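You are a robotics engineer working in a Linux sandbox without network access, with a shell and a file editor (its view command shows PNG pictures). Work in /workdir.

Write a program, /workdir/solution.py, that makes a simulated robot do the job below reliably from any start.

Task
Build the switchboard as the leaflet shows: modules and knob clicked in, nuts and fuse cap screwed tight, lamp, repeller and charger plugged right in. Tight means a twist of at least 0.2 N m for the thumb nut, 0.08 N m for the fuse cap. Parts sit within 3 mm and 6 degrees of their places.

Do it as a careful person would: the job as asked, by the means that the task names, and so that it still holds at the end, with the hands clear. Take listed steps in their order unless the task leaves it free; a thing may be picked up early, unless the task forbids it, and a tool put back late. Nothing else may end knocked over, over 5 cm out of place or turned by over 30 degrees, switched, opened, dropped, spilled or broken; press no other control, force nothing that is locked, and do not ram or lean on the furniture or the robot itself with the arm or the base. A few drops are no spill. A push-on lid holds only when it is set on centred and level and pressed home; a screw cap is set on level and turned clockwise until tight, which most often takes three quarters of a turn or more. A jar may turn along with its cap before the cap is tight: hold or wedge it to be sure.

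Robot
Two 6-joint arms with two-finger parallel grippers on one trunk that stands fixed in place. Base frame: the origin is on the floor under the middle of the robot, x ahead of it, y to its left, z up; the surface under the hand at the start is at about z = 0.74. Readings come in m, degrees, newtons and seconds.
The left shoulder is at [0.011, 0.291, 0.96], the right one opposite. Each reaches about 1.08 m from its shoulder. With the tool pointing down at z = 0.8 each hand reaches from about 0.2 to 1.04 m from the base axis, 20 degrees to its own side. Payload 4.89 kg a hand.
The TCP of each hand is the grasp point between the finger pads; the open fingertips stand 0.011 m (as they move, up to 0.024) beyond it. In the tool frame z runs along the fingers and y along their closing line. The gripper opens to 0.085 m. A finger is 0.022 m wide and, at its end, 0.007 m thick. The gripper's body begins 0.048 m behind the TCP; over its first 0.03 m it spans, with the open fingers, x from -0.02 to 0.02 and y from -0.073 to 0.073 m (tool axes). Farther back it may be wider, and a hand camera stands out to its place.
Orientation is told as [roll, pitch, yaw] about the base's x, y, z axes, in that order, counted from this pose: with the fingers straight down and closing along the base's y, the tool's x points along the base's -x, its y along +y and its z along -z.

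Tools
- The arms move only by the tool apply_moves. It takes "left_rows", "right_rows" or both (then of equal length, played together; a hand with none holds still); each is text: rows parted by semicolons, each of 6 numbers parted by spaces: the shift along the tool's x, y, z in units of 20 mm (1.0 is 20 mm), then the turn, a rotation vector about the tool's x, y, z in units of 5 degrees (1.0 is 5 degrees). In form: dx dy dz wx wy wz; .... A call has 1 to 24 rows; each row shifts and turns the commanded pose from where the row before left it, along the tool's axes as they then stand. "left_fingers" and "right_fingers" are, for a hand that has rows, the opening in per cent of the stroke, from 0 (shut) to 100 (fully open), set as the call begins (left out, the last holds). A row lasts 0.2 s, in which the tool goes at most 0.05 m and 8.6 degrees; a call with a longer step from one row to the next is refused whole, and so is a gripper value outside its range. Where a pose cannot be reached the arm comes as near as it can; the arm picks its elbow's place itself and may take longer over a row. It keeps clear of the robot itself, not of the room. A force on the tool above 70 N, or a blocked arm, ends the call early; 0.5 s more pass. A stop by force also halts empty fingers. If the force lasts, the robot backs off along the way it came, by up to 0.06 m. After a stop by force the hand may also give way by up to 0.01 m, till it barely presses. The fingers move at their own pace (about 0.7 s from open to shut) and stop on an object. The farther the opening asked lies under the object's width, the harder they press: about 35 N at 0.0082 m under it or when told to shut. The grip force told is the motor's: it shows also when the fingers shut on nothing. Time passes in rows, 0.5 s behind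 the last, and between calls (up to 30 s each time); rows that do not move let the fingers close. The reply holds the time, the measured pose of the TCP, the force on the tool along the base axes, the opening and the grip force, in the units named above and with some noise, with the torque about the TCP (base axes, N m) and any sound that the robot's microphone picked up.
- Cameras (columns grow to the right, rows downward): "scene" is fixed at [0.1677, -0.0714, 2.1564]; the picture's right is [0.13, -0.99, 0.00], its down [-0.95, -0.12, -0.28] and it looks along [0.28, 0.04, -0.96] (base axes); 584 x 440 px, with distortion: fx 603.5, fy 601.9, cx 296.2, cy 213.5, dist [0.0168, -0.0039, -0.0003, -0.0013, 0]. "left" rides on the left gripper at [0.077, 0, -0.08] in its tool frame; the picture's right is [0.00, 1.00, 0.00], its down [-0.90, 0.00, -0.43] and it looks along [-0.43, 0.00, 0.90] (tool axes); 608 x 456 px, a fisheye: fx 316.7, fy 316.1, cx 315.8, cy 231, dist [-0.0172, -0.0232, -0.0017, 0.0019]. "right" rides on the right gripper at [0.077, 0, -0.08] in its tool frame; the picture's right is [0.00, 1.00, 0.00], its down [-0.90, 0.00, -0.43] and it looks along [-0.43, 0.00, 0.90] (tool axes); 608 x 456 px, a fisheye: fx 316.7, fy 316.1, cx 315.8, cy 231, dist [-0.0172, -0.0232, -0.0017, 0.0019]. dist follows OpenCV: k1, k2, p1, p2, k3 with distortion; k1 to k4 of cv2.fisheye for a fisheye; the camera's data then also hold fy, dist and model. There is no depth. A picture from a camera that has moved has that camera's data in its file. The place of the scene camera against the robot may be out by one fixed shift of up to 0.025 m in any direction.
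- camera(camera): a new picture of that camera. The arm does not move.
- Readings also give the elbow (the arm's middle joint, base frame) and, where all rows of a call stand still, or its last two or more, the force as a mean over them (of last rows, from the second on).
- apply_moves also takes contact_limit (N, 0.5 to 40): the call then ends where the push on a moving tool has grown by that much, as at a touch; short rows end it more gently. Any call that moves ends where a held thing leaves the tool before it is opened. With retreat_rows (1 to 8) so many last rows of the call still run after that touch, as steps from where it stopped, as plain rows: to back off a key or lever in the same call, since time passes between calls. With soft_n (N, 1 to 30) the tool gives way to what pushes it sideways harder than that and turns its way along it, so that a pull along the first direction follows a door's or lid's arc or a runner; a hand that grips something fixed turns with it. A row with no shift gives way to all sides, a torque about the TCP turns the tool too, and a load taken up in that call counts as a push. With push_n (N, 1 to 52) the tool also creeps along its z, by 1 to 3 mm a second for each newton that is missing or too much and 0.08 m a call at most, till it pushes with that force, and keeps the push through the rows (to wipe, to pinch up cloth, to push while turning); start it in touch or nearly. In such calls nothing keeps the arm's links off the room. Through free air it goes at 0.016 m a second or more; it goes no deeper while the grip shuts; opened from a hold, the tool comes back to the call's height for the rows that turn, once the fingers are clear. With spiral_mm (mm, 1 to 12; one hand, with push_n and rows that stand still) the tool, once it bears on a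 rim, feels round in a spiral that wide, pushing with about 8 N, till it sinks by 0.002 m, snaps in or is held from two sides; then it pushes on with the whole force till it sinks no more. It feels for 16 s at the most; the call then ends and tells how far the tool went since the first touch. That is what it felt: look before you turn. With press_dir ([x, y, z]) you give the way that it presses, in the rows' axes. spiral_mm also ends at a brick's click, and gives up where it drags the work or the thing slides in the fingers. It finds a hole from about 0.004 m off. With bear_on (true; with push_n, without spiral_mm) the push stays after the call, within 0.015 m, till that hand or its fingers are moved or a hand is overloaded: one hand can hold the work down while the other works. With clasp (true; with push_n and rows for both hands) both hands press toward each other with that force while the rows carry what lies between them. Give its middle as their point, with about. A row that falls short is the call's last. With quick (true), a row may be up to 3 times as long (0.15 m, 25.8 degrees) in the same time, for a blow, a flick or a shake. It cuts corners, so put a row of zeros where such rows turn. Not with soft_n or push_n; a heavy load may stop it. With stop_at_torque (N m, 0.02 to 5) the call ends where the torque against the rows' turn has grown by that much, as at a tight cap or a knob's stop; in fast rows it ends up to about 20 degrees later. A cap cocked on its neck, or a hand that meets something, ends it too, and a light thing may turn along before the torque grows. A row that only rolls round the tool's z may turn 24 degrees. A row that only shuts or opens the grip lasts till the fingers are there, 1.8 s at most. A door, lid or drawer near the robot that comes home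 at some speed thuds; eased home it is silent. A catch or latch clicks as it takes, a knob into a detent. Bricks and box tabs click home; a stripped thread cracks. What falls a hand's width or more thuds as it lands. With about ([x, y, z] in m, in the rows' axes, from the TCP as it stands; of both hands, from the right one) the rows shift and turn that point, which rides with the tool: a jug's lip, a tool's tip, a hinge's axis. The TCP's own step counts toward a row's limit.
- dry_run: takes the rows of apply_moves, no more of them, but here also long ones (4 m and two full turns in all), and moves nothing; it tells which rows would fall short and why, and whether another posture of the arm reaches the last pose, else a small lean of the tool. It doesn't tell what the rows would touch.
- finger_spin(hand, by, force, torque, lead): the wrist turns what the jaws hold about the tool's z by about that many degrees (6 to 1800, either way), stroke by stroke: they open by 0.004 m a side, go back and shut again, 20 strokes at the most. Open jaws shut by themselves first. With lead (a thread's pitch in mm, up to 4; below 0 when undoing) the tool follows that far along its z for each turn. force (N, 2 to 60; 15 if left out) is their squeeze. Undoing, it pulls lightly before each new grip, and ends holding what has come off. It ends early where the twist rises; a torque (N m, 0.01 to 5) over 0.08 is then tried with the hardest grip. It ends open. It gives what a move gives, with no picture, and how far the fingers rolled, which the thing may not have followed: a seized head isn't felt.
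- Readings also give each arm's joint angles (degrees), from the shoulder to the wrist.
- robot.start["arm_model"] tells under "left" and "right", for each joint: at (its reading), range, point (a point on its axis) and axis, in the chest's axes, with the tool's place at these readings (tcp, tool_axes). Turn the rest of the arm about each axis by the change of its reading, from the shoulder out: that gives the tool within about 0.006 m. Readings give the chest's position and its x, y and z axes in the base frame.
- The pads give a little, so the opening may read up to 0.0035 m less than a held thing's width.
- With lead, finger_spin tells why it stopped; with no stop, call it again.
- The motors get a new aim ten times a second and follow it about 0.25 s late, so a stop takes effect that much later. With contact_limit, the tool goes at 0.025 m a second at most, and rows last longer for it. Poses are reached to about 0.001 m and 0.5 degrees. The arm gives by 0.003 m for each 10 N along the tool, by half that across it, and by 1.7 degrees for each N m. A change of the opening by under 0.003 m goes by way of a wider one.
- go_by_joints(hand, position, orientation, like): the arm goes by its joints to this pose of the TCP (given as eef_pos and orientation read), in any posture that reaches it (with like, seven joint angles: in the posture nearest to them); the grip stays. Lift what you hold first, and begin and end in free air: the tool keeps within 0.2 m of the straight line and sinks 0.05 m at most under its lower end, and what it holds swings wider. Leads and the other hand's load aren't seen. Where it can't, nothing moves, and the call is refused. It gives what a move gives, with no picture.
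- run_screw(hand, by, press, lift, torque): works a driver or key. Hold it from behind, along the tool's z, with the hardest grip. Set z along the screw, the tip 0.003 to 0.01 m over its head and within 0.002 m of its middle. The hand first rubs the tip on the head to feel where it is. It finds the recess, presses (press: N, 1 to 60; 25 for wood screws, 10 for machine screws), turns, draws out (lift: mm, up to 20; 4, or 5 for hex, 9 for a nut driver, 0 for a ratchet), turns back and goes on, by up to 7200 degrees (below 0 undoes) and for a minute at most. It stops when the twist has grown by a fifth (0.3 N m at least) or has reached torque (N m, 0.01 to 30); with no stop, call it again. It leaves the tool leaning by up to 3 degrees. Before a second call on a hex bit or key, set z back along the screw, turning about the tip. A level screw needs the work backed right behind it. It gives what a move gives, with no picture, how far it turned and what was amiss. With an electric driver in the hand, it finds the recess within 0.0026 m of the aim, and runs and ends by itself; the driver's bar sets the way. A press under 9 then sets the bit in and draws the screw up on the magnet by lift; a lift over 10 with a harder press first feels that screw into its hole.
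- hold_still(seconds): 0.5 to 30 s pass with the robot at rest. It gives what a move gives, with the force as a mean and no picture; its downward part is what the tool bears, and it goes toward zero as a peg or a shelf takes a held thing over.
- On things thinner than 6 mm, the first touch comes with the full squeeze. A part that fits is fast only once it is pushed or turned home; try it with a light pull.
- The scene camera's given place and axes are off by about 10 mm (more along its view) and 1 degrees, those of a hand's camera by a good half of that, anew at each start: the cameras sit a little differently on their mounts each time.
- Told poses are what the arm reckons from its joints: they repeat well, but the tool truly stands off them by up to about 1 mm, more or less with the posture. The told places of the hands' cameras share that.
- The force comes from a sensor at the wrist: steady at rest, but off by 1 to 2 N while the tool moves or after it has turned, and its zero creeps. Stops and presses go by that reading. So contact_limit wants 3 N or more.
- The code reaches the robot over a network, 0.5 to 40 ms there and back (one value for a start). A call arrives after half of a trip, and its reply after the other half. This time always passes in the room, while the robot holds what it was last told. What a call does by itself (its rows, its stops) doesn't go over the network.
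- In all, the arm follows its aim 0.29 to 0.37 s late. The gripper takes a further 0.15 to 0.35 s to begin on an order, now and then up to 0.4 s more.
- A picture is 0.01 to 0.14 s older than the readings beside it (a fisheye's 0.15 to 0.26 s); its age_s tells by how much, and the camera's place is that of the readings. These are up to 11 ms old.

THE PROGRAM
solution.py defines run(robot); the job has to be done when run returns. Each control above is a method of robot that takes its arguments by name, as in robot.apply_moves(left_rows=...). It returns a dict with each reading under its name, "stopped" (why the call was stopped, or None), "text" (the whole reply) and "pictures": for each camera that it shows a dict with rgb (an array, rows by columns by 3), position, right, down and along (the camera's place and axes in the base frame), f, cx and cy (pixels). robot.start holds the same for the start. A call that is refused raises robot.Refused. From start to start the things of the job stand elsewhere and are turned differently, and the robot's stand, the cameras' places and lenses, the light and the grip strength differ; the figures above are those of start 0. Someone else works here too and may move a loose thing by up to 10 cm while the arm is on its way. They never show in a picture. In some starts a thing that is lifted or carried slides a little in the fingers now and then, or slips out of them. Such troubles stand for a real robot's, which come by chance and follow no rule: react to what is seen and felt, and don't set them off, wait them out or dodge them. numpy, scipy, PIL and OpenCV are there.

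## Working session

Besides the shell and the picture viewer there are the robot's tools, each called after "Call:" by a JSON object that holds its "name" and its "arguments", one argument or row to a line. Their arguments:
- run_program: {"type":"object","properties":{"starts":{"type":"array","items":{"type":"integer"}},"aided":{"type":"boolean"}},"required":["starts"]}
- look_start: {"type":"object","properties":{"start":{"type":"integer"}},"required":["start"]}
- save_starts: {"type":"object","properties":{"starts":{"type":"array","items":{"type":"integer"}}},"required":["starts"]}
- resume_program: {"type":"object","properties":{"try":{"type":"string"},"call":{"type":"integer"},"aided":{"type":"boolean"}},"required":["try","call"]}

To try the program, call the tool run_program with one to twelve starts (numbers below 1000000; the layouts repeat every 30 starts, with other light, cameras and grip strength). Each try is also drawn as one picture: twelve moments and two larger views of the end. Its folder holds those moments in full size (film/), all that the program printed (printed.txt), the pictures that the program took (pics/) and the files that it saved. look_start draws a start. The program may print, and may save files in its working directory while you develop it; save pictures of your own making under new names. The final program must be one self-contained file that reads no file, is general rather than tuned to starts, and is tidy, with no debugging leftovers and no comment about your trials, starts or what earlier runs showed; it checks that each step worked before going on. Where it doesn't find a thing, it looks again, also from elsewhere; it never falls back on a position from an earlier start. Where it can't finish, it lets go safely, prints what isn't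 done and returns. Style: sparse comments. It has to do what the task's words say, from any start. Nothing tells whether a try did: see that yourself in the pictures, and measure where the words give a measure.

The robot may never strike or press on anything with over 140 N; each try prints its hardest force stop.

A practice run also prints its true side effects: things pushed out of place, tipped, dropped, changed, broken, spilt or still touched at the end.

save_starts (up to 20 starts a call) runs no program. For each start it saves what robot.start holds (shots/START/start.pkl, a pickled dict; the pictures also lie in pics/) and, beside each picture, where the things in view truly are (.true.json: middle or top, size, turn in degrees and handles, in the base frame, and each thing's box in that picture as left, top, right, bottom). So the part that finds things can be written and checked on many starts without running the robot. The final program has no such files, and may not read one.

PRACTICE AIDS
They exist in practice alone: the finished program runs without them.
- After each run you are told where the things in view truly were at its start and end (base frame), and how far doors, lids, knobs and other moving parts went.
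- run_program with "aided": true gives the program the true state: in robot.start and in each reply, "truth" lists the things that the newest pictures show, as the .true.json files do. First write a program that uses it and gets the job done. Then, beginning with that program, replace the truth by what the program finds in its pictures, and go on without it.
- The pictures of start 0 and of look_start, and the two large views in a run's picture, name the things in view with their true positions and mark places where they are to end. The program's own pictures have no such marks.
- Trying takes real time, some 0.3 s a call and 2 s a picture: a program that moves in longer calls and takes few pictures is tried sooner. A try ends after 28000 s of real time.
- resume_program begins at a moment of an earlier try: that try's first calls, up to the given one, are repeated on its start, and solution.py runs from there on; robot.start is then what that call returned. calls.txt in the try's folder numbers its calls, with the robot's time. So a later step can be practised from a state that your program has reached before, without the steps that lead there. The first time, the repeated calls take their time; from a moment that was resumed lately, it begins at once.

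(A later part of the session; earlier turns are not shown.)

```bash
cd /workdir && wc -l src/*.py dev/*.py && head -c 5000 runs/022_start11/printed.txt
```

```text
   221 src/a_geom.py
   158 src/b_things.py
   246 src/c_vision.py
   201 src/cc_find.py
   153 src/d_arm.py
   137 src/e_plan.py
    95 src/f_job.py
    28 dev/ba.py
    34 dev/base0.py
    10 dev/build.py
    18 dev/cal.py
    29 dev/col.py
    33 dev/collect.py
    28 dev/common.py
    86 dev/dimfit.py
    32 dev/dims.py
    20 dev/e1.py
     9 dev/e2.py
    53 dev/e3.py
    23 dev/fit1.py
    27 dev/fit2.py
    15 dev/hand.py
    47 dev/harness.py
    58 dev/lib.py
    14 dev/mont.py
    20 dev/pv.py
    11 dev/sv.py
    29 dev/t1.py
    13 dev/t2.py
     4 dev/t3.py
    25 dev/tfind.py
    28 dev/vis0.py
  1905 total
fuse plan 18.6s [ -2.   3.  41. 180.  10. 120.] 6 3 0.69 0.08
 width 6.5
 held 3 [-0.11  0.48 -0.07  0.03  0.02  0.01] 0.79
 whole [-0.09 -0.95 -1.27 -0.01 -0.03 -0.22] 0.62
 host [ 1.06 -0.41 -0.02 -0.   -0.    0.07] 0.69
   hover [ 0.  -0.2 17.   0.1  0.4  0.1] F [-0.5 -0.1 -0.2] M [0.02, -0.06, 0.0] w6.5 [] 
   down [ 0.1 -0.2  2.7  0.   0.3  0.1] F [1.  0.1 0.8] M [0.02, 0.12, 0.01] w6.5 [] STOP
knob plan 1.1s [ -3.   2.  28. 180.  10. 150.] 6 3 0.86 0.83
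 width 20.5
 held 9 [ 0.45  0.27  0.13  0.   -0.   -0.01] 0.74
 whole [ 0.5   0.25  0.   -0.01 -0.    0.16] 0.57
 host [ 0.95 -0.42 -0.01  0.   -0.    0.01] 0.73
   hover [-0.6 -0.1 13.4  0.1  0.2  0.2] F [-0.5 -0.3 -0.1] M [0.04, -0.06, 0.01] w20.5 [] 
   down [-0.  -0.3  7.9  0.   0.   0.2] F [ 0.8  0.  -0.5] M [-0.01, 0.1, -0.01] w20.5 [] STOP
   spiral [-0.1  0.4 -1.9  0.2 -0.3  0.2] F [ 0.9 -0.4  1.2] M [0.08, 0.13, 0.01] w20.5 ['the right tool went since the first touch: [0.0001, 0.0, -0.0007]', 'heard: snap', 'stopped in row 5 (right hand): it sank and bears again, or is held from two sides; the commanded pose is now the measured one'] STOP
   12 [-0.   0.4 -1.9  0.  -0.4  0.3] F [-1.7 -1.8 11.6] M [0.03, 0.19, 0.01] w20.5 [] 
   18 [ 0.   0.4 -1.9 -0.  -0.5  0.3] F [-3.2 -2.5 17.2] M [0.02, 0.18, 0.0] w20.5 [] 
   25 [ 0.2  0.2 -2.1 -0.2 -0.7  0.3] F [-5.3 -3.4 26. ] M [-0.05, 0.16, 0.01] w20.5 [] 
   pull [ 0.3  0.2 -2.  -0.1 -0.6  0.3] F [-0.8 -0.5  2.9] M [0.04, -0.04, 0.02] w20.5 [] STOP
fuse cap plan 0.6s [  0.   0.  36. 180.   0. 180.] 6 3 0.83 0.77
 width 22.8
 held 15 [-0.09 -0.47  0.04 -0.    0.03  0.  ] 0.66
 whole [-0.06 -0.22 -0.48 -0.   -0.05 -0.35] 0.65
 host [-0.17 -0.16 -0.03 -0.    0.    0.04] 0.75
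   hover [-0.  -0.5 25.1 -0.  -0.   0.2] F [ 0.6  0.  -0.2] M [-0.01, 0.1, 0.01] w22.8 [] 
   down [ 1.1 -0.2  5.5  0.1 -0.2  0.3] F [1.7 1.7 1.1] M [0.08, -0.12, 0.0] w22.8 [] STOP
   8 [ 0.6  0.1  5.4  0.1 -0.3  0.2] F [0.5 1.  8.5] M [0.02, -0.02, -0.01] w22.8 [] 
   0.12 [-0.4  0.4  2.9 -0.1  0.1  0.3] F [-0.4 -0.3 -0.2] M [0.04, -0.04, -0.01] w35.0 ['fingers rolled: 720.0', 'strokes: 6'] 
   0.12 [-0.1  0.2  1.8 -0.4  0.5 -6.5] F [ 0.   0.  -0.1] M [0.0, 0.0, -0.01] w34.6 ['fingers rolled: 345.0', 'strokes: 5', 'stopped: the twist at the wrist rose to the torque asked for'] STOP
   0.12 [ -0.2   0.2   1.9  -0.4   0.5 -16.1] F [-0.4 -0.2 -0.4] M [0.03, -0.04, 0.0] w34.6 ['fingers rolled: 0.0', 'strokes: 2', 'stopped: the twist at the wrist rose to the torque asked for'] STOP
   0.2 [ -0.3   0.4   2.   -0.4   0.6 -26.5] F [-0.3 -0.2 -0.8] M [0.05, -0.01, 0.0] w33.8 ['fingers rolled: 5.0', 'strokes: 2', 'stopped: the twist at the wrist rose to the torque asked for'] STOP
   0.3 [ -0.4   0.6   2.2  -0.6   0.3 -48.1] F [-0.3 -0.8 -0.8] M [0.14, 0.01, 0.01] w35.0 ['fingers rolled: 7.0', 'strokes: 2', 'stopped: the twist at the wrist rose to the torque asked for'] STOP
   0.45 [ -0.4   0.6   2.2  -0.4   0.5 -51. ] F [-0.4 -0.4 -0.7] M [0.06, -0.01, 0.01] w35.0 ['fingers rolled: 53.0', 'strokes: 2', 'stopped: the twist at the wrist rose to the torque asked for'] STOP
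   0.7 [ -0.3   0.7   2.4  -0.5   0.5 -63.5] F [-0.5 -0.5 -0.6] M [0.1, -0.01, 0.02] w35.0 ['fingers rolled: 167.0', 'strokes: 5', 'stopped: it turns too hard, or the strokes slip, at about 0.50 N m'] STOP
Traceback (most recent call last):
  File "solution.py", line 1257, in run
    try:main(j)
        ~~~~^^^
  File "solution.py", line 1309, in main
    place=bring(j,R,b.the(k),b.the(h),shift(z=FACE*MM),17)
  File "solution.py", line 1264, in bring
    t0=_time.time();grasp,place,s1,s2=b.plan(A,t,grasps(t.kind,True),[host.pose@local@S for S in syms]);print(t.kind.name,'plan %.1fs'%(_time.time()-t0),six(grasp.pose).round(),s1,s2,'%.2f %.2f'%(t.support,t.likeness))
                    ^^^^^^^^^^^^^^^^^
TypeError: cannot unpack non-iterable NoneType object

{'fuse': 341, 'knob': 368, 'cap': 399, 'end': 403}
```

```bash
cd /workdir && cat src/a_geom.py src/b_things.py
```

```text
"""Builds the switchboard of the leaflet with two arms and their hand cameras."""
import copy
import functools
import itertools

import cv2
import numpy as np
from scipy import ndimage
from scipy.spatial import ConvexHull
from scipy.spatial.transform import Rotation

MM = 1e-3
EX, EY, EZ = np.eye(3)


class Trouble(Exception):
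    """A step did not work out."""


# ---------------------------------------------------------------- poses

def pose(R=None, p=(0, 0, 0)):
    T = np.eye(4)
    if R is not None:
        T[:3, :3] = R
    T[:3, 3] = p
    return T


def shift(x=0.0, y=0.0, z=0.0):
    return pose(p=(x, y, z))


def rotation(vector):
    return cv2.Rodrigues(np.asarray(vector, float))[0]


def turn(axis, degrees):
    return pose(rotation(np.radians(degrees) * np.asarray(axis, float)))


def rotvec(R):
    return Rotation.from_matrix(R[:3, :3]).as_rotvec()


def inverse(T):
    return pose(T[:3, :3].T, -T[:3, :3].T @ T[:3, 3])


def apply(T, points):
    return np.asarray(points) @ T[:3, :3].T + T[:3, 3]


def norm(v):
    return np.linalg.norm(v, axis=-1)


def unit(v):
    return v / (norm(v)[..., None] + 1e-12)


def wrap(degrees, period=360):
    return (degrees + period / 2) % period - period / 2


def heading(v):
    return np.degrees(np.arctan2(v[1], v[0]))


def angle(a, b):
    return np.degrees(np.arccos(np.clip(unit(a) @ unit(b), -1, 1)))


def gap(A, B):
    """Distance (m) and angle (degrees) between two poses."""
    return norm(A[:3, 3] - B[:3, 3]), np.degrees(norm(rotvec(inverse(A) @ B)))


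def about(point, T):
    return shift(*point) @ T @ shift(*-np.asarray(point))


def blend(A, B, share):
    R = A[:3, :3] @ rotation(share * rotvec(inverse(A) @ B))
    return pose(R, A[:3, 3] + share * (B[:3, 3] - A[:3, 3]))


# ---------------------------------------------------------------- shapes

COLOURS = ('bench', 'wood', 'white', 'cream', 'dark', 'grey', 'red', 'green', 'blue', 'sky',
           'yellow', 'brass', 'orange', 'any')
BENCH, WOOD, WHITE, CREAM, DARK, GREY, RED, GREEN, BLUE, SKY, YELLOW, BRASS, ORANGE, ANY = range(len(COLOURS))
NOTHING = -1


class Solid:
    """A convex piece of one colour, given by its corners in mm. A faint one has no edges to go by."""

    def __init__(self, corners, colour, crease=40, pitch=1.5, faint=False):
        self.colour, self.faint = colour, faint
        hull = ConvexHull(np.asarray(corners, float) * MM)
        self.corners = hull.points[hull.vertices]
        self.planes = np.unique(hull.equations.round(7) + 0.0, axis=0)
        self.low, self.high = self.corners.min(0), self.corners.max(0)
        self.centre = (self.low + self.high) / 2
        self.radius = norm(self.corners - self.centre).max()
        self.triangles = hull.points[hull.simplices]
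        self.normals = hull.equations[:, :3]
        rows = []
        for i, (simplex, neighbours) in enumerate(zip(hull.simplices, hull.neighbors)):
            for k, j in enumerate(neighbours):
                bend = self.normals[i] @ self.normals[j]
                if j < i or bend > 0.99999:
                    continue
                a, b = hull.points[np.delete(simplex, k)]
                length = norm(b - a)
                count = max(1, round(length / (pitch * MM)))
                rest = [*(b - a) / length, *self.normals[i], *self.normals[j],
                        bend < np.cos(np.radians(crease)), length / count]
                rows += [[*a + (b - a) * (n + 0.5) / count, *rest] for n in range(count)]
        self.edges = np.array(rows)

    def cast(self, origin, rays):
        """Where rays from one origin enter the solid, and through which face."""
        height = self.planes[:, :3] @ origin + self.planes[:, 3]
        rate = rays @ self.planes[:, :3].T + 1e-15
        t = -height / rate
        entering = np.where(rate < 0, t, -np.inf)
        face = entering.argmax(1)
        near = entering.max(1)
        far = np.where(rate > 0, t, np.inf).min(1)
        return np.where((near < far) & (near > 0), near, np.inf), self.planes[face, :3]

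    def distance(self, points):
        return (points @ self.planes[:, :3].T + self.planes[:, 3]).max(-1)


def box(size_x, size_y, z0, z1, colour, x=0.0, y=0.0, **style):
    return Solid(list(itertools.product((x - size_x / 2, x + size_x / 2),
                                        (y - size_y / 2, y + size_y / 2), (z0, z1))), colour, **style)


def lathe(profile, colour, x=0.0, y=0.0, sides=24, **style):
    a = np.arange(sides) * 2 * np.pi / sides
    return Solid([(x + r * c, y + r * s, z) for r, z in profile
                  for c, s in zip(np.cos(a), np.sin(a))], colour, **style)


def rod(diameter, z0, z1, colour, x=0.0, y=0.0):
    return lathe([(diameter / 2, z0), (diameter / 2, z1)], colour, x, y, 32 if diameter > 12 else 16)


def soft_box(size_x, size_y, z0, z1, radius, colour, **style):
    ball = unit(np.array([v for v in itertools.product((0, 1), repeat=3) if any(v)], float)) * radius
    inner = np.array([size_x, size_y, z1 - z0]) / 2 - radius
    return Solid([(inner + v) * signs + (0, 0, (z0 + z1) / 2) for v in ball
                  for signs in itertools.product((-1, 1), repeat=3)], colour, crease=90, **style)


class Shape:
    """A rigid thing made of solids."""

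    def __init__(self, solids):
        self.solids = solids
        self.colours = np.array([s.colour for s in solids] + [NOTHING])
        self.edges = np.concatenate([s.edges for s in solids if not s.faint])
        self.owner = np.concatenate([np.full(len(s.edges), i) for i, s in enumerate(solids) if not s.faint])
        self.corners = np.concatenate([s.corners for s in solids])
        self.centre = (self.corners.min(0) + self.corners.max(0)) / 2
        self.radius = norm(self.corners - self.centre).max()

    def cast(self, origin, rays):
        """The depth, the solid's index (-1 for none) and the face normal that each ray meets first."""
        depth = np.full(len(rays), np.inf)
        which = np.full(len(rays), -1)
        normal = np.zeros((len(rays), 3))
        for i, solid in enumerate(self.solids):
            to = solid.centre - origin
            near = np.flatnonzero(to @ to - (rays @ to) ** 2 < solid.radius ** 2)
            if len(near):
                t, n = solid.cast(origin, rays[near])
                first = t < depth[near]
                hit = near[first]
                depth[hit], which[hit], normal[hit] = t[first], i, n[first]
        return depth, which, normal

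    def outline(self, eye, spread=0.003):
        """The edge samples seen from eye: their indices, the way across them and the colours beside them."""
        e = self.edges
        sight = eye - e[:, :3]
        front_a = np.einsum('ij,ij->i', sight, e[:, 6:9]) > 0
        front_b = np.einsum('ij,ij->i', sight, e[:, 9:12]) > 0
        index = np.flatnonzero((front_a != front_b) | (front_a & (e[:, 12] > 0)))
        reach = norm(sight[index])
        rays = -sight[index] / reach[:, None]
        across = np.cross(rays, e[index, 3:6])
        oblique = norm(across) > 0.3
        across = unit(across)
        fan = rays + np.array([0, -spread, spread])[:, None, None] * across
        depth, which, normal = (h.reshape(3, len(index), *h.shape[1:]) for h in self.cast(eye, fan.reshape(-1, 3)))
        depth, colour = np.minimum(depth, 9), self.colours[which]
        spots = eye + depth[..., None] * fan
        step = np.abs(np.einsum('ij,ij->i', spots[1] - spots[2], normal[1])) > 0.6 * MM
        differs = (colour[1] != colour[2]) | (np.einsum('ij,ij->i', normal[1], normal[2]) < 0.7) | step
        clear = (which == self.owner[index]) | (depth > reach - np.array([[0.3], [5], [5]]) * MM)
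        keep = oblique & differs & clear.all(0)
        return index[keep], across[keep], colour[1:, keep].T

    def skin(self, pitch):
        """Points all over the surface, and their colours."""
        points, colours = [], []
        for solid in self.solids:
            counts = np.ceil((solid.high - solid.low) / pitch).astype(int) + 1
            grid = np.stack(np.meshgrid(*map(np.linspace, solid.low, solid.high, counts)), -1).reshape(-1, 3)
            depth = solid.distance(grid)
            points.append(grid[(depth < 1e-6) & (depth > -0.9 * pitch)])
            colours.append(np.full(len(points[-1]), solid.colour))
        return np.concatenate(points), np.concatenate(colours)

    def distance(self, points):
        return np.min([s.distance(points) for s in self.solids], 0)


# ---------------------------------------------------------------- the things of the job (mm)

BENCH_Z = 0.74
STUD_X, STUD_TOP, RIM, GRID_THICK, COVER_THICK = 90, 74, 54, 5, 6
NECK, FACE = 22, 32.5
PIN_X, PIN_LENGTH = 9.5, 17
SIDES = (-1, 1)


def finger_tip(opening):
    """How far the fingertips stand beyond the TCP."""
    return np.sqrt(57.5 ** 2 - (opening / 2 - 5.7) ** 2) - 33.1


@functools.cache
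def gripper(opening):
    g, tip = opening / 2, finger_tip(opening)

    def link(side, *joints):
        return Solid([(sx * half, side * (y + r * np.cos(a)), z + r * np.sin(a)) for half, y, z, r in joints
                      for sx in SIDES for a in np.arange(8) * np.pi / 4], DARK, pitch=8)

    solids = [Solid([(sx * x, s * (g + y), tip - z) for sx in SIDES for y in (0, 7)
                     for x, z in ((8, 0), (10.1, 0.9), (11, 3), (11, 37.5))], DARK, crease=80) for s in SIDES]
    for s in SIDES:
        solids += [box(15, 6.5, tip - 40, tip - 7, DARK, y=s * (g + 10.25)),
                   link(s, (14, g + 7.5, tip - 44.5, 6.5), (17, 0.75 * g + 9, 0.75 * tip - 53, 6), (20, 13, -77, 6)),
                   link(s, (8, g + 7.5, tip - 44.5, 6), (8, g + 25.5, tip - 51, 5)),
                   link(s, (14, g + 25.5, tip - 51, 5.5), (15, 57 + 0.15 * g, -62 - 0.62 * g, 6))]
    solids += [link(1, (16, -18, -54, 6), (16, 18, -54, 6), (20, -37, -85, 6), (20, 37, -85, 6), (20, 0, -100, 6)),
               lathe([(38, -205), (38, -100)], DARK, sides=12, pitch=20),
               box(27, 36, -120, -83, DARK, x=-43.5, pitch=10),
               Solid([(x, s * 15, z) for x, z in ((62, -95), (88, -82), (100, -104), (37, -126), (37, -115))
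                      for s in SIDES], DARK, pitch=10)]
    return Shape(solids)


def surface_box():
    solids = [soft_box(244, 176, 0, 18, 4, WOOD, pitch=4), box(208, 130, 18, 21, CREAM, pitch=4),
              box(90, 14, 18, 18.5, CREAM, y=-76, pitch=4), box(13, 15, 27, 40, DARK, x=-60, y=72.5, pitch=8)]
    for s in SIDES:
        solids += [box(208, 4, 21, RIM, CREAM, y=s * 63, pitch=4), box(4, 122, 21, RIM, CREAM, x=s * 102, pitch=4),
                   rod(18, 21, RIM, CREAM, x=s * STUD_X), rod(5.6, RIM, STUD_TOP, BRASS, x=s * STUD_X)]
        solids += [box(148, 4, 21, 30, ORANGE, y=s * y, pitch=6) for y in (24, 42)]
    return solids


def frame(z0, z1, inner, outer, length, colour, **style):
    solids = [box(2 * length, 2 * inner, z0, z1, colour, pitch=3, **style)]
    for s in SIDES:
        solids += [box(2 * length, 65 - outer, z0, z1, colour, y=s * (65 + outer) / 2, pitch=3, **style),
                   box(104 - length, 130, z0, z1, colour, x=s * (104 + length) / 2, pitch=3, **style)]
    return solids


def stud_holes(z):
    return [rod(6.7, z, z + 0.05, ANY, x=s * STUD_X) for s in SIDES]


def module_grid():
    walls = [(x, s * 33) for x in (-24, 0, 24) for s in SIDES] + [(-48, -33)]
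    solids = stud_holes(GRID_THICK)
    for z0, z1, colour in ((GRID_THICK - 0.1, GRID_THICK, GREY), (0, GRID_THICK - 0.1, ANY)):
        solids += frame(z0, z1, 13.45, 52.6, 71.1, colour, faint=colour == ANY)
        solids += [box(2, 39.2, z0, z1, colour, x, y, pitch=3, faint=colour == ANY) for x, y in walls]
    return solids


def cover_plate():
    return [*frame(0, COVER_THICK, 8.7, 57, 72.4, CREAM), *stud_holes(COVER_THICK),
            box(79, 7.6, COVER_THICK, 21.3, CREAM)]


def module(width, colour, *rest):
    return [box(width - 2, 38, 0, NECK, DARK), box(width, 46, NECK, FACE, colour), *rest]


def socket(colour):
    return module(47, colour, *(rod(9, FACE, FACE + 0.2, ANY, x=s * PIN_X) for s in SIDES))


def plug(*body):
    return [*body, *(lathe([(1.8, 0), (1.8, 1.5 - PIN_LENGTH), (1, -PIN_LENGTH)], ANY, s * PIN_X, sides=12, crease=80)
                     for s in SIDES)]


def bulb():
    return lathe([(16.1 * np.cos(a), 32 + 23.5 * np.sin(a)) for a in np.radians(np.arange(-31, 90, 14.5))],
                 YELLOW, crease=90)


class Kind:
    """A sort of thing.

    period is the turn about its z after which it looks the same (0 if round). block is where the fingers
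    take it: its size in x and y, its foot and its top, and the height for the fingertips when it is fitted.
    """

    def __init__(self, name, colour, solids, period=180, block=None, leans=(90,)):
        self.name, self.colour, self.shape, self.period, self.block = name, colour, Shape(solids), period, block
        self.large = self.shape.radius > 0.1
        self.cell = np.clip(self.shape.radius / 14, 1.5 * MM, 9 * MM)
        self.skin, self.skin_colours = self.shape.skin(0.65 * self.cell)
        rests = [(np.eye(4), period)]
        if not self.large:
            rests += [(turn(EX, lean), 360) for lean in leans] + [(turn(EX, 180), period)]
            rests += [(turn(EY, 90), 360)] * bool(period)
        self.rests = [np.array([turn(EZ, yaw) @ T @ shift(*-self.shape.centre)
                                for yaw in range(0, max(turns, 1), 5 if self.large else 15)]) for T, turns in rests]


class Thing:
    def __init__(self, kind, T):
        self.kind, self.shape, self.pose, self.fitted = kind, kind.shape, T, False

    @property
    def centre(self):
        return apply(self.pose, self.shape.centre)

    @property
    def foot(self):
        return apply(self.pose, self.shape.corners)[:, 2].min()

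    @property
    def tilt(self):
        return angle(self.pose[:3, 2], EZ)


WIDE, NARROW = (47, 46, NECK, FACE, NECK + 2), (23, 46, NECK, FACE, NECK + 2)
BOX = Kind('box', CREAM, surface_box(), 360)
GRID = Kind('grid', GREY, module_grid(), 360)
COVER = Kind('cover', CREAM, cover_plate())
WHITE_SOCKET = Kind('white socket', WHITE, socket(WHITE), 180, WIDE)
RED_SOCKET = Kind('red socket', RED, socket(RED), 180, WIDE)
BLACK_SOCKET = Kind('black socket', DARK, socket(DARK), 180, WIDE)
SWITCH = Kind('switch', WHITE, module(23, WHITE, box(17.5, 35.8, FACE, 36.7, WHITE)), 180, NARROW)
FUSE_MODULE = Kind('fuse module', WHITE, module(23, WHITE, rod(15.8, FACE, 44, DARK), rod(7.4, 44, 44.05, ANY)),
                   180, NARROW)
PILOT = Kind('pilot light', WHITE, module(23, WHITE, box(14, 26, FACE, 33.6, ORANGE)), 180, NARROW)
DIMMER = Kind('dimmer', WHITE, module(23, WHITE, rod(19.5, FACE, 33.7, BLUE), rod(5.8, 33.7, 46, ANY)), 180, NARROW)
NUT = Kind('thumb nut', BRASS, [rod(24.8, 4.5, 13.7, BRASS), rod(14, 0, 4.5, BRASS), rod(5.5, 13.7, 13.75, ANY),
                                rod(5.5, -0.05, 0, ANY)], 0, (24.8, 24.8, 4.5, 13.7, 7), (48, 90))
FUSE = Kind('fuse', ANY, [rod(6, 0, 25, ANY)], 0, (6, 6, 0, 25, 17))
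KNOB = Kind('knob', BLUE, [rod(20.5, 0, 15.5, BLUE), rod(7, -0.05, 0, ANY)], 0, (20.5, 20.5, 0, 15.5, 4))
CAP = Kind('fuse cap', DARK, [rod(22.5, 0, 24, DARK), rod(17, -0.05, 0, ANY)], 0, (22.5, 22.5, 0, 24, 12))
LAMP = Kind('lamp', YELLOW, plug(soft_box(40, 34, 0, 20, 4, WHITE), bulb()), 180, (40, 34, 0, 20, 4))
REPELLER = Kind('repeller', GREEN, plug(soft_box(42, 40, 0, 30, 6.5, GREEN), box(32, 20, 29, 31.6, SKY)),
                180, (42, 40, 0, 30, 6))
CHARGER = Kind('charger', DARK, plug(soft_box(38, 25, 0, 44, 4.5, DARK)), 180, (38, 25, 0, 44, 15))
TRAY = Kind('parts tray', WOOD, [
    box(320, 270, 0, 8, WOOD, pitch=5), box(16, 16, 8, 17, WOOD, -120, -115), box(8, 8, 17, 17.1, ANY, -120, -115),
    *(box(14, 33, 8, 24.5, WOOD, 123, y) for y in (-85, 0, 85)),
    *(box(6, 25, 24.5, 24.6, ANY, 123, y) for y in (-85, 0, 85))], 360)
LEAFLET = Kind('leaflet', WHITE, [Solid([(x, s * 210, z) for x, z in ((-75, 0), (-75, 6), (74, 264), (90, 0))
                                         for s in SIDES], WHITE, pitch=6)], 360)
PLUGS = CHARGER, REPELLER, LAMP
```

```bash
cd /workdir && cat src/c_vision.py
```

```text
# ---------------------------------------------------------------- pictures

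# Each colour from shade to glare, against the bench: log R/G, log B/G, log brightness, spreads of the first two.
TONES = {
    BENCH: [(0, -.07, -1, .014, .03), (0, -.02, -.35, .009, .016), (0, 0, .15, .008, .012)],
    WOOD: [(.37, -.5, -1.45, .05, .08), (.31, -.38, -.6, .035, .06), (.29, -.3, -.35, .035, .06),
           (.19, -.08, -.15, .03, .04)],
    WHITE: [(.11, -.15, -.8, .045, .06), (.07, -.02, -.2, .022, .035), (.055, .045, .4, .015, .022),
            (.02, .06, .6, .03, .05)],
    CREAM: [(.125, -.21, -.9, .03, .045), (.11, -.13, -.3, .02, .03), (.08, -.04, .45, .013, .022)],
    DARK: [(.28, -.42, -1.95, .06, .09), (.1, -.15, -1.85, .07, .08), (.03, -.03, -1.45, .04, .05),
           (.04, .01, -.9, .022, .03), (.05, .05, -.1, .013, .02)],
    GREY: [(.18, -.28, -1.4, .07, .09), (.035, 0, -.9, .022, .035), (.025, .055, -.2, .01, .016)],
    RED: [(1.15, -.6, -1.5, .16, .15), (1.2, -.17, -.65, .15, .07), (.6, 0, -.15, .09, .04), (.25, .05, .3, .05, .03)],
    GREEN: [(-.55, -.85, -1.6, .13, .12), (-.66, -.58, -.7, .08, .08), (-.25, -.2, -.1, .06, .06)],
    BLUE: [(-.4, .3, -1.6, .16, .17), (-.55, .62, -.75, .12, .09), (-.3, .5, -.45, .08, .07), (-.08, .26, 0, .05, .06)],
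    SKY: [(-.31, .15, -1, .05, .07), (-.31, .29, .15, .025, .03)],
    YELLOW: [(.22, -1.25, -1, .04, .17), (.19, -1.05, 0, .022, .11), (.13, -.55, .3, .025, .12)],
    BRASS: [(.48, -1.8, -1.2, .13, .35), (.31, -1.2, -.6, .035, .25), (.28, -.95, .2, .035, .13),
            (.05, -.55, .45, .05, .15), (.02, -.12, .62, .03, .07)],
    ORANGE: [(.68, -2.3, -.4, .05, .3), (.65, -.9, -.2, .05, .2), (.55, -.8, -.9, .06, .15), (.35, -.35, .3, .07, .1)],
}


@functools.cache
def colour_table():
    """For each tint and brightness, how much (-1 to 1) it speaks for each colour."""
    u, v, light = np.meshgrid(0.06 * np.sinh((np.arange(96) - 46) / 12), 0.08 * np.sinh((np.arange(96) - 54) / 12),
                              np.arange(32) / 10 - 2.4, indexing='ij', sparse=True)
    density = np.zeros((ANY + 1, 96, 96, 32))
    for colour, knots in TONES.items():
        line = np.concatenate([np.linspace(a, b, 12) for a, b in zip(knots, knots[1:])])
        for u0, v0, light0, du, dv in line:
            density[colour] += (np.exp(-0.5 * ((u - u0) / du) ** 2) / du * np.exp(-0.5 * ((v - v0) / dv) ** 2) / dv
                                * np.exp(-0.5 * ((light - light0) / 0.2) ** 2) / len(line))
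    ground = density[BENCH] + density[WOOD]
    things = density.sum(0) - ground
    against = np.array([density[WOOD] + things, density[BENCH] + things] + [ground + 0.03 * things] * (ANY - 1))
    table = (density - against) / (density + against + 0.3)
    table[ANY] = -0.3 * table[:2].max(0)
    table[WOOD] = np.maximum(table[WOOD], -0.5 - 0.5 * table[BENCH])
    table[DARK] = np.maximum(table[DARK], np.minimum(np.clip(-2 * (light + 0.95), -1, 0.6),
                                                     0.2 - table[[RED, GREEN, BLUE, BRASS]].max(0)))
    return np.moveaxis(table, 0, -1).astype(np.float32)


def sample(image, uv):
    return cv2.remap(image, uv.astype(np.float32), None, cv2.INTER_LINEAR)


class View:
    """A picture from a hand camera."""

    def __init__(self, picture, arm):
        self.arm, self.tool, self.opening = arm, arm.tool.copy(), round(arm.width)
        self.picture, self.rgb = picture, picture['rgb']
        self.focal = np.array([picture['f'], picture['fy']])
        self.middle = np.array([picture['cx'], picture['cy']])
        self.lens = np.r_[picture['dist'][::-1], 1]
        self.image = cv2.GaussianBlur(self.rgb.astype(np.float32), (0, 0), 0.7)
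        self.place()

    def place(self):
        """Takes up the camera's mount, and marks the pixels that neither the lens's rim nor the hand hides."""
        self.pose = self.tool @ self.arm.mount
        self.eye = self.pose[:3, 3]
        free = np.zeros(self.rgb.shape[:2], np.uint8)
        cv2.circle(free, tuple(self.middle.astype(int)), int(self.focal[0]), 1, -1)
        for solid in gripper(self.opening).solids[:-3]:
            uv = self.project(apply(self.tool, solid.edges[:, :3]))
            cv2.fillConvexPoly(free, cv2.convexHull(uv.round().astype(np.int32)), 0)
        self.free = cv2.erode(free, np.ones((7, 7), np.uint8), borderValue=0).astype(np.float32)

    def project(self, points):
        q = (points - self.eye) @ self.pose[:3, :3]
        r = np.hypot(q[..., 0], q[..., 1]) + 1e-12
        theta = np.minimum(np.arctan2(r, q[..., 2]), 1.5)
        return q[..., :2] * (theta * np.polyval(self.lens, theta * theta) / r)[..., None] * self.focal + self.middle

    def rays(self, uv):
        q = (uv - self.middle) / self.focal
        r = theta = norm(q) + 1e-12
        for _ in range(5):
            theta = r / np.polyval(self.lens, theta * theta)
        return np.concatenate([q * (np.sin(theta) / r)[..., None], np.cos(theta)[..., None]], -1) @ self.pose[:3, :3].T

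    def votes(self, rgb):
        """How much pixels speak for each colour."""
        level = rgb / self.arm.white.astype(np.float32) + 0.03
        u = np.arcsinh(np.log(level[..., 0] / level[..., 1]) / 0.06) * 12 + 46.5
        v = np.arcsinh(np.log(level[..., 2] / level[..., 1]) / 0.08) * 12 + 54.5
        light = np.log(level.mean(-1)) * 10 + 24.5
        votes = colour_table()[u.clip(0, 95).astype(int), v.clip(0, 95).astype(int), light.clip(0, 31).astype(int)]
        for colour in (WHITE, CREAM, BRASS):
            votes[(rgb[..., 0] > 245) & (rgb[..., 1] > 190), colour] = 0.8
        return votes

    def agreement(self, profile, colours):
        """How well the colours on the two sides of each step suit those of the shape."""
        votes = self.votes(profile)
        rows = np.arange(len(colours))
        result = 1.0
        for side, own, other in ((votes[:, :-10], *colours.T), (votes[:, 10:], *colours.T[::-1])):
            known = ((own != NOTHING) & (own != ANY))[:, None]
            outside = ((own == NOTHING) & (other != ANY))[:, None]
            result = result * (1 + 0.8 * known * np.minimum(side[rows, :, own], 0)
                               - 0.4 * outside * np.maximum(side[rows, :, other], 0))
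        return result


def first_depth(things, eye, rays):
    """How far each ray from eye goes before it meets one of the things."""
    depth = np.full(len(rays), np.inf)
    for thing in things:
        shape, T, to = thing.shape, thing.pose, thing.centre - eye
        near = np.flatnonzero(to @ to - (rays @ to) ** 2 < shape.radius ** 2)
        if len(near):
            depth[near] = np.minimum(depth[near], shape.cast(apply(inverse(T), eye), rays[near] @ T[:3, :3])[0])
    return depth


class Edges:
    """The steps in colour that a view shows across the outline of a shape."""

    def __init__(self, view, shape, T, reach, others):
        index, across, colours = shape.outline(apply(inverse(T), view.eye))
        points = apply(T, shape.edges[index, :3])
        uv = view.project(points)
        seen = first_depth(others, view.eye, unit(points - view.eye)) > norm(points - view.eye) - 1.5 * MM
        if len(index):
            seen &= sample(view.free, uv[None])[0] > 0.9
        self.count = seen.sum()
        if not self.count:
            return
        index, across, colours, self.points, self.uv = index[seen], across[seen], colours[seen], points[seen], uv[seen]
        slope = np.stack([view.project(self.points + 1e-5 * e) - self.uv for e in np.eye(3)], -1) / 1e-5
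        along = np.einsum('nij,nj->ni', slope, shape.edges[index, 3:6] @ T[:3, :3].T)
        self.length = norm(along) * shape.edges[index, 13]
        along = unit(along)
        normal = along[:, ::-1] * (-1, 1)
        normal *= np.sign(np.einsum('ni,nij,nj->n', normal, slope, across @ T[:3, :3].T))[:, None]
        self.slope = np.einsum('ni,nij->nj', normal, slope)
        self.index, self.normal = index, normal

        steps = np.arange(-reach - 2.5, reach + 2.6, 0.5)
        line = self.uv[:, None] + steps[:, None] * normal[:, None]
        profile = sum(sample(view.image, line + k * along[:, None]) for k in (-1.2, 0, 1.2)) / 3
        change = norm(profile[:, 5:-3] - profile[:, 3:-5])
        before, here, after = change[:, :-2], change[:, 1:-1], change[:, 2:]
        floor = 2.0 + 0.025 * profile[:, 5:-5].mean(-1)
        strength = (here >= before) * (here > after) * here ** 2 / (here ** 2 + floor ** 2) * (here > 0.6 * floor)
        strength *= sample(view.free, line[:, 5:-5]) * view.agreement(profile, colours)
        offset = steps[5:-5] + 0.25 * (before - after) / np.minimum(before - 2 * here + after, -1e-6)
        best = np.argsort(-strength, 1)[:, :5]
        self.strength = np.take_along_axis(strength, best, 1)
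        self.offset = np.take_along_axis(offset, best, 1) * (self.strength > 0)


def fit(shape, start, views, spread, reaches=(8, 4, 3), others=(), axes=None, mount=False):
    """Draws a shape's outline onto the edges in the views.

    spread tells how far the start may be off (mm and degrees, along axes). With mount, the camera's
    turn about the TCP is fitted too. Gives the pose and the share of the outline that lies on edges.
    """
    T = start.copy()
    frame = np.kron(np.eye(2), np.eye(3) if axes is None else axes[:3, :3])
    scale = np.r_[np.array(spread[:3]) * MM, np.radians(spread[3:])]
    rest = [0.01 if mount else 1e-8] * 3 + [0.4 * MM if len(views) > 1 else 1e-8] * (3 * len(views))
    prior = np.diag(1 / np.r_[scale, rest] ** 2)
    prior[:6, :6] = frame @ prior[:6, :6] @ frame.T
    total, support = np.zeros(len(prior)), 0.0
    for reach in reaches:
        centre = apply(T, shape.centre)
        found, rows = [], []
        for i, view in enumerate(views):
            sway = slice(9 + 3 * i, 12 + 3 * i)
            e = Edges(view, shape, shift(*total[sway]) @ T, reach, others)
            if e.count:
                J = np.zeros((e.count, len(prior)))
                J[:, :3] = J[:, sway] = e.slope
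                J[:, 3:6] = np.cross(e.points - centre, e.slope)
                J[:, 6:9] = -np.cross(e.points - view.tool[:3, 3], e.slope) @ view.tool[:3, :3]
                found.append(e)
                rows.append(J)
        if sum(e.count for e in found) < 8:
            return T, 0.0
        J = np.concatenate(rows)
        offset, strength, length = (np.concatenate([getattr(e, name) for e in found])
                                    for name in ('offset', 'strength', 'length'))
        x = np.zeros(len(prior))
        for blur in np.geomspace(reach / 2, max(0.6, reach / 8), 10):
            pull = strength * np.exp(-0.5 * ((offset - (J @ x)[:, None]) / blur) ** 2)
            hold = pull.sum(1) + 1e-9
            weight = hold / (hold + 0.25) * length / (2 * blur ** 2)
            x = np.linalg.solve(J.T @ (J * weight[:, None]) + prior,
                                J.T @ (weight * (pull * offset).sum(1) / hold) - prior @ total)
        total += x
        T = shift(*x[:3]) @ about(centre, pose(rotation(x[3:6]))) @ T
        close = strength * np.exp(-0.5 * (offset - (J @ x)[:, None]) ** 2)
        support = length @ close.max(1) / length.sum()
        if mount:
            views[0].arm.mount = pose(rotation(x[6:9])) @ views[0].arm.mount
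            for view in views:
                view.place()
    return T, support


def find_fingers(views):
    """Shifts the camera's mount till the open fingers stand where the mean of the views shows them."""
    arm = views[0].arm
    mean = copy.copy(views[0])
    mean.image = np.mean([view.image for view in views], 0)
    mean.free = np.ones_like(mean.free)
    solids = gripper(STROKE).solids
    pads = Shape([Solid(s.corners / MM, ANY, crease=80) for s in solids[:2]])
    index, across, colours = gripper(STROKE).outline(arm.mount[:3, 3])
    rim = (colours.min(1) == NOTHING) & (gripper(STROKE).owner[index] < 2)
    points = gripper(STROKE).edges[index[rim], :3]
    outward = across[rim] * np.where(colours[rim, 1:] == NOTHING, 1.2, -1.2) * MM
    shifts = np.array(list(itertools.product(np.arange(-24, 25, 1.5) * MM, repeat=3)))[::2]
    light = np.minimum(mean.image.mean(-1), 0.7 * np.median(mean.image))
    inside, outside = (sample(light, mean.project(apply(mean.tool, points + s * outward + shifts[:, None])))
                       for s in SIDES)
    T = mean.tool @ shift(*shifts[(outside - inside).sum(1).argmax()])
    T, _ = fit(pads, T, [mean], (3, 3, 3, 1e-3, 1e-3, 1e-3), (6, 4, 3, 3), [Thing(Kind('hand', DARK, solids[2:]), T)])
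    arm.mount = inverse(T) @ mean.tool @ arm.mount
    for view in views:
        view.place()


def bench_colour(views):
    """The commonest dull colour at the height of the bench."""
    spots = np.stack(np.meshgrid(np.arange(0.3, 0.9, 0.005), np.arange(-0.5, 0.4, 0.005), BENCH_Z), -1)[:, :, 0]
    pixels = []
    for view in views:
        uv = view.project(spots)
        pixels.append(sample(cv2.blur(view.image, (5, 5)), uv)[sample(view.free, uv) > 0.9] + 1)
    pixels = np.concatenate(pixels)
    tint = np.log(pixels[:, ::2] / pixels[:, 1:2])
    bins = np.arange(-0.35, 0.2, 0.01)
    counts = ndimage.gaussian_filter(np.histogram2d(*tint.T, (bins, bins))[0], 1)
    peak = bins[list(np.unravel_index(counts.argmax(), counts.shape))] + 0.005
    alike = norm(tint - peak) < 0.03
    return np.insert(np.exp(tint[alike].mean(0)), 1, 1) * np.median(pixels[alike, 1])
```

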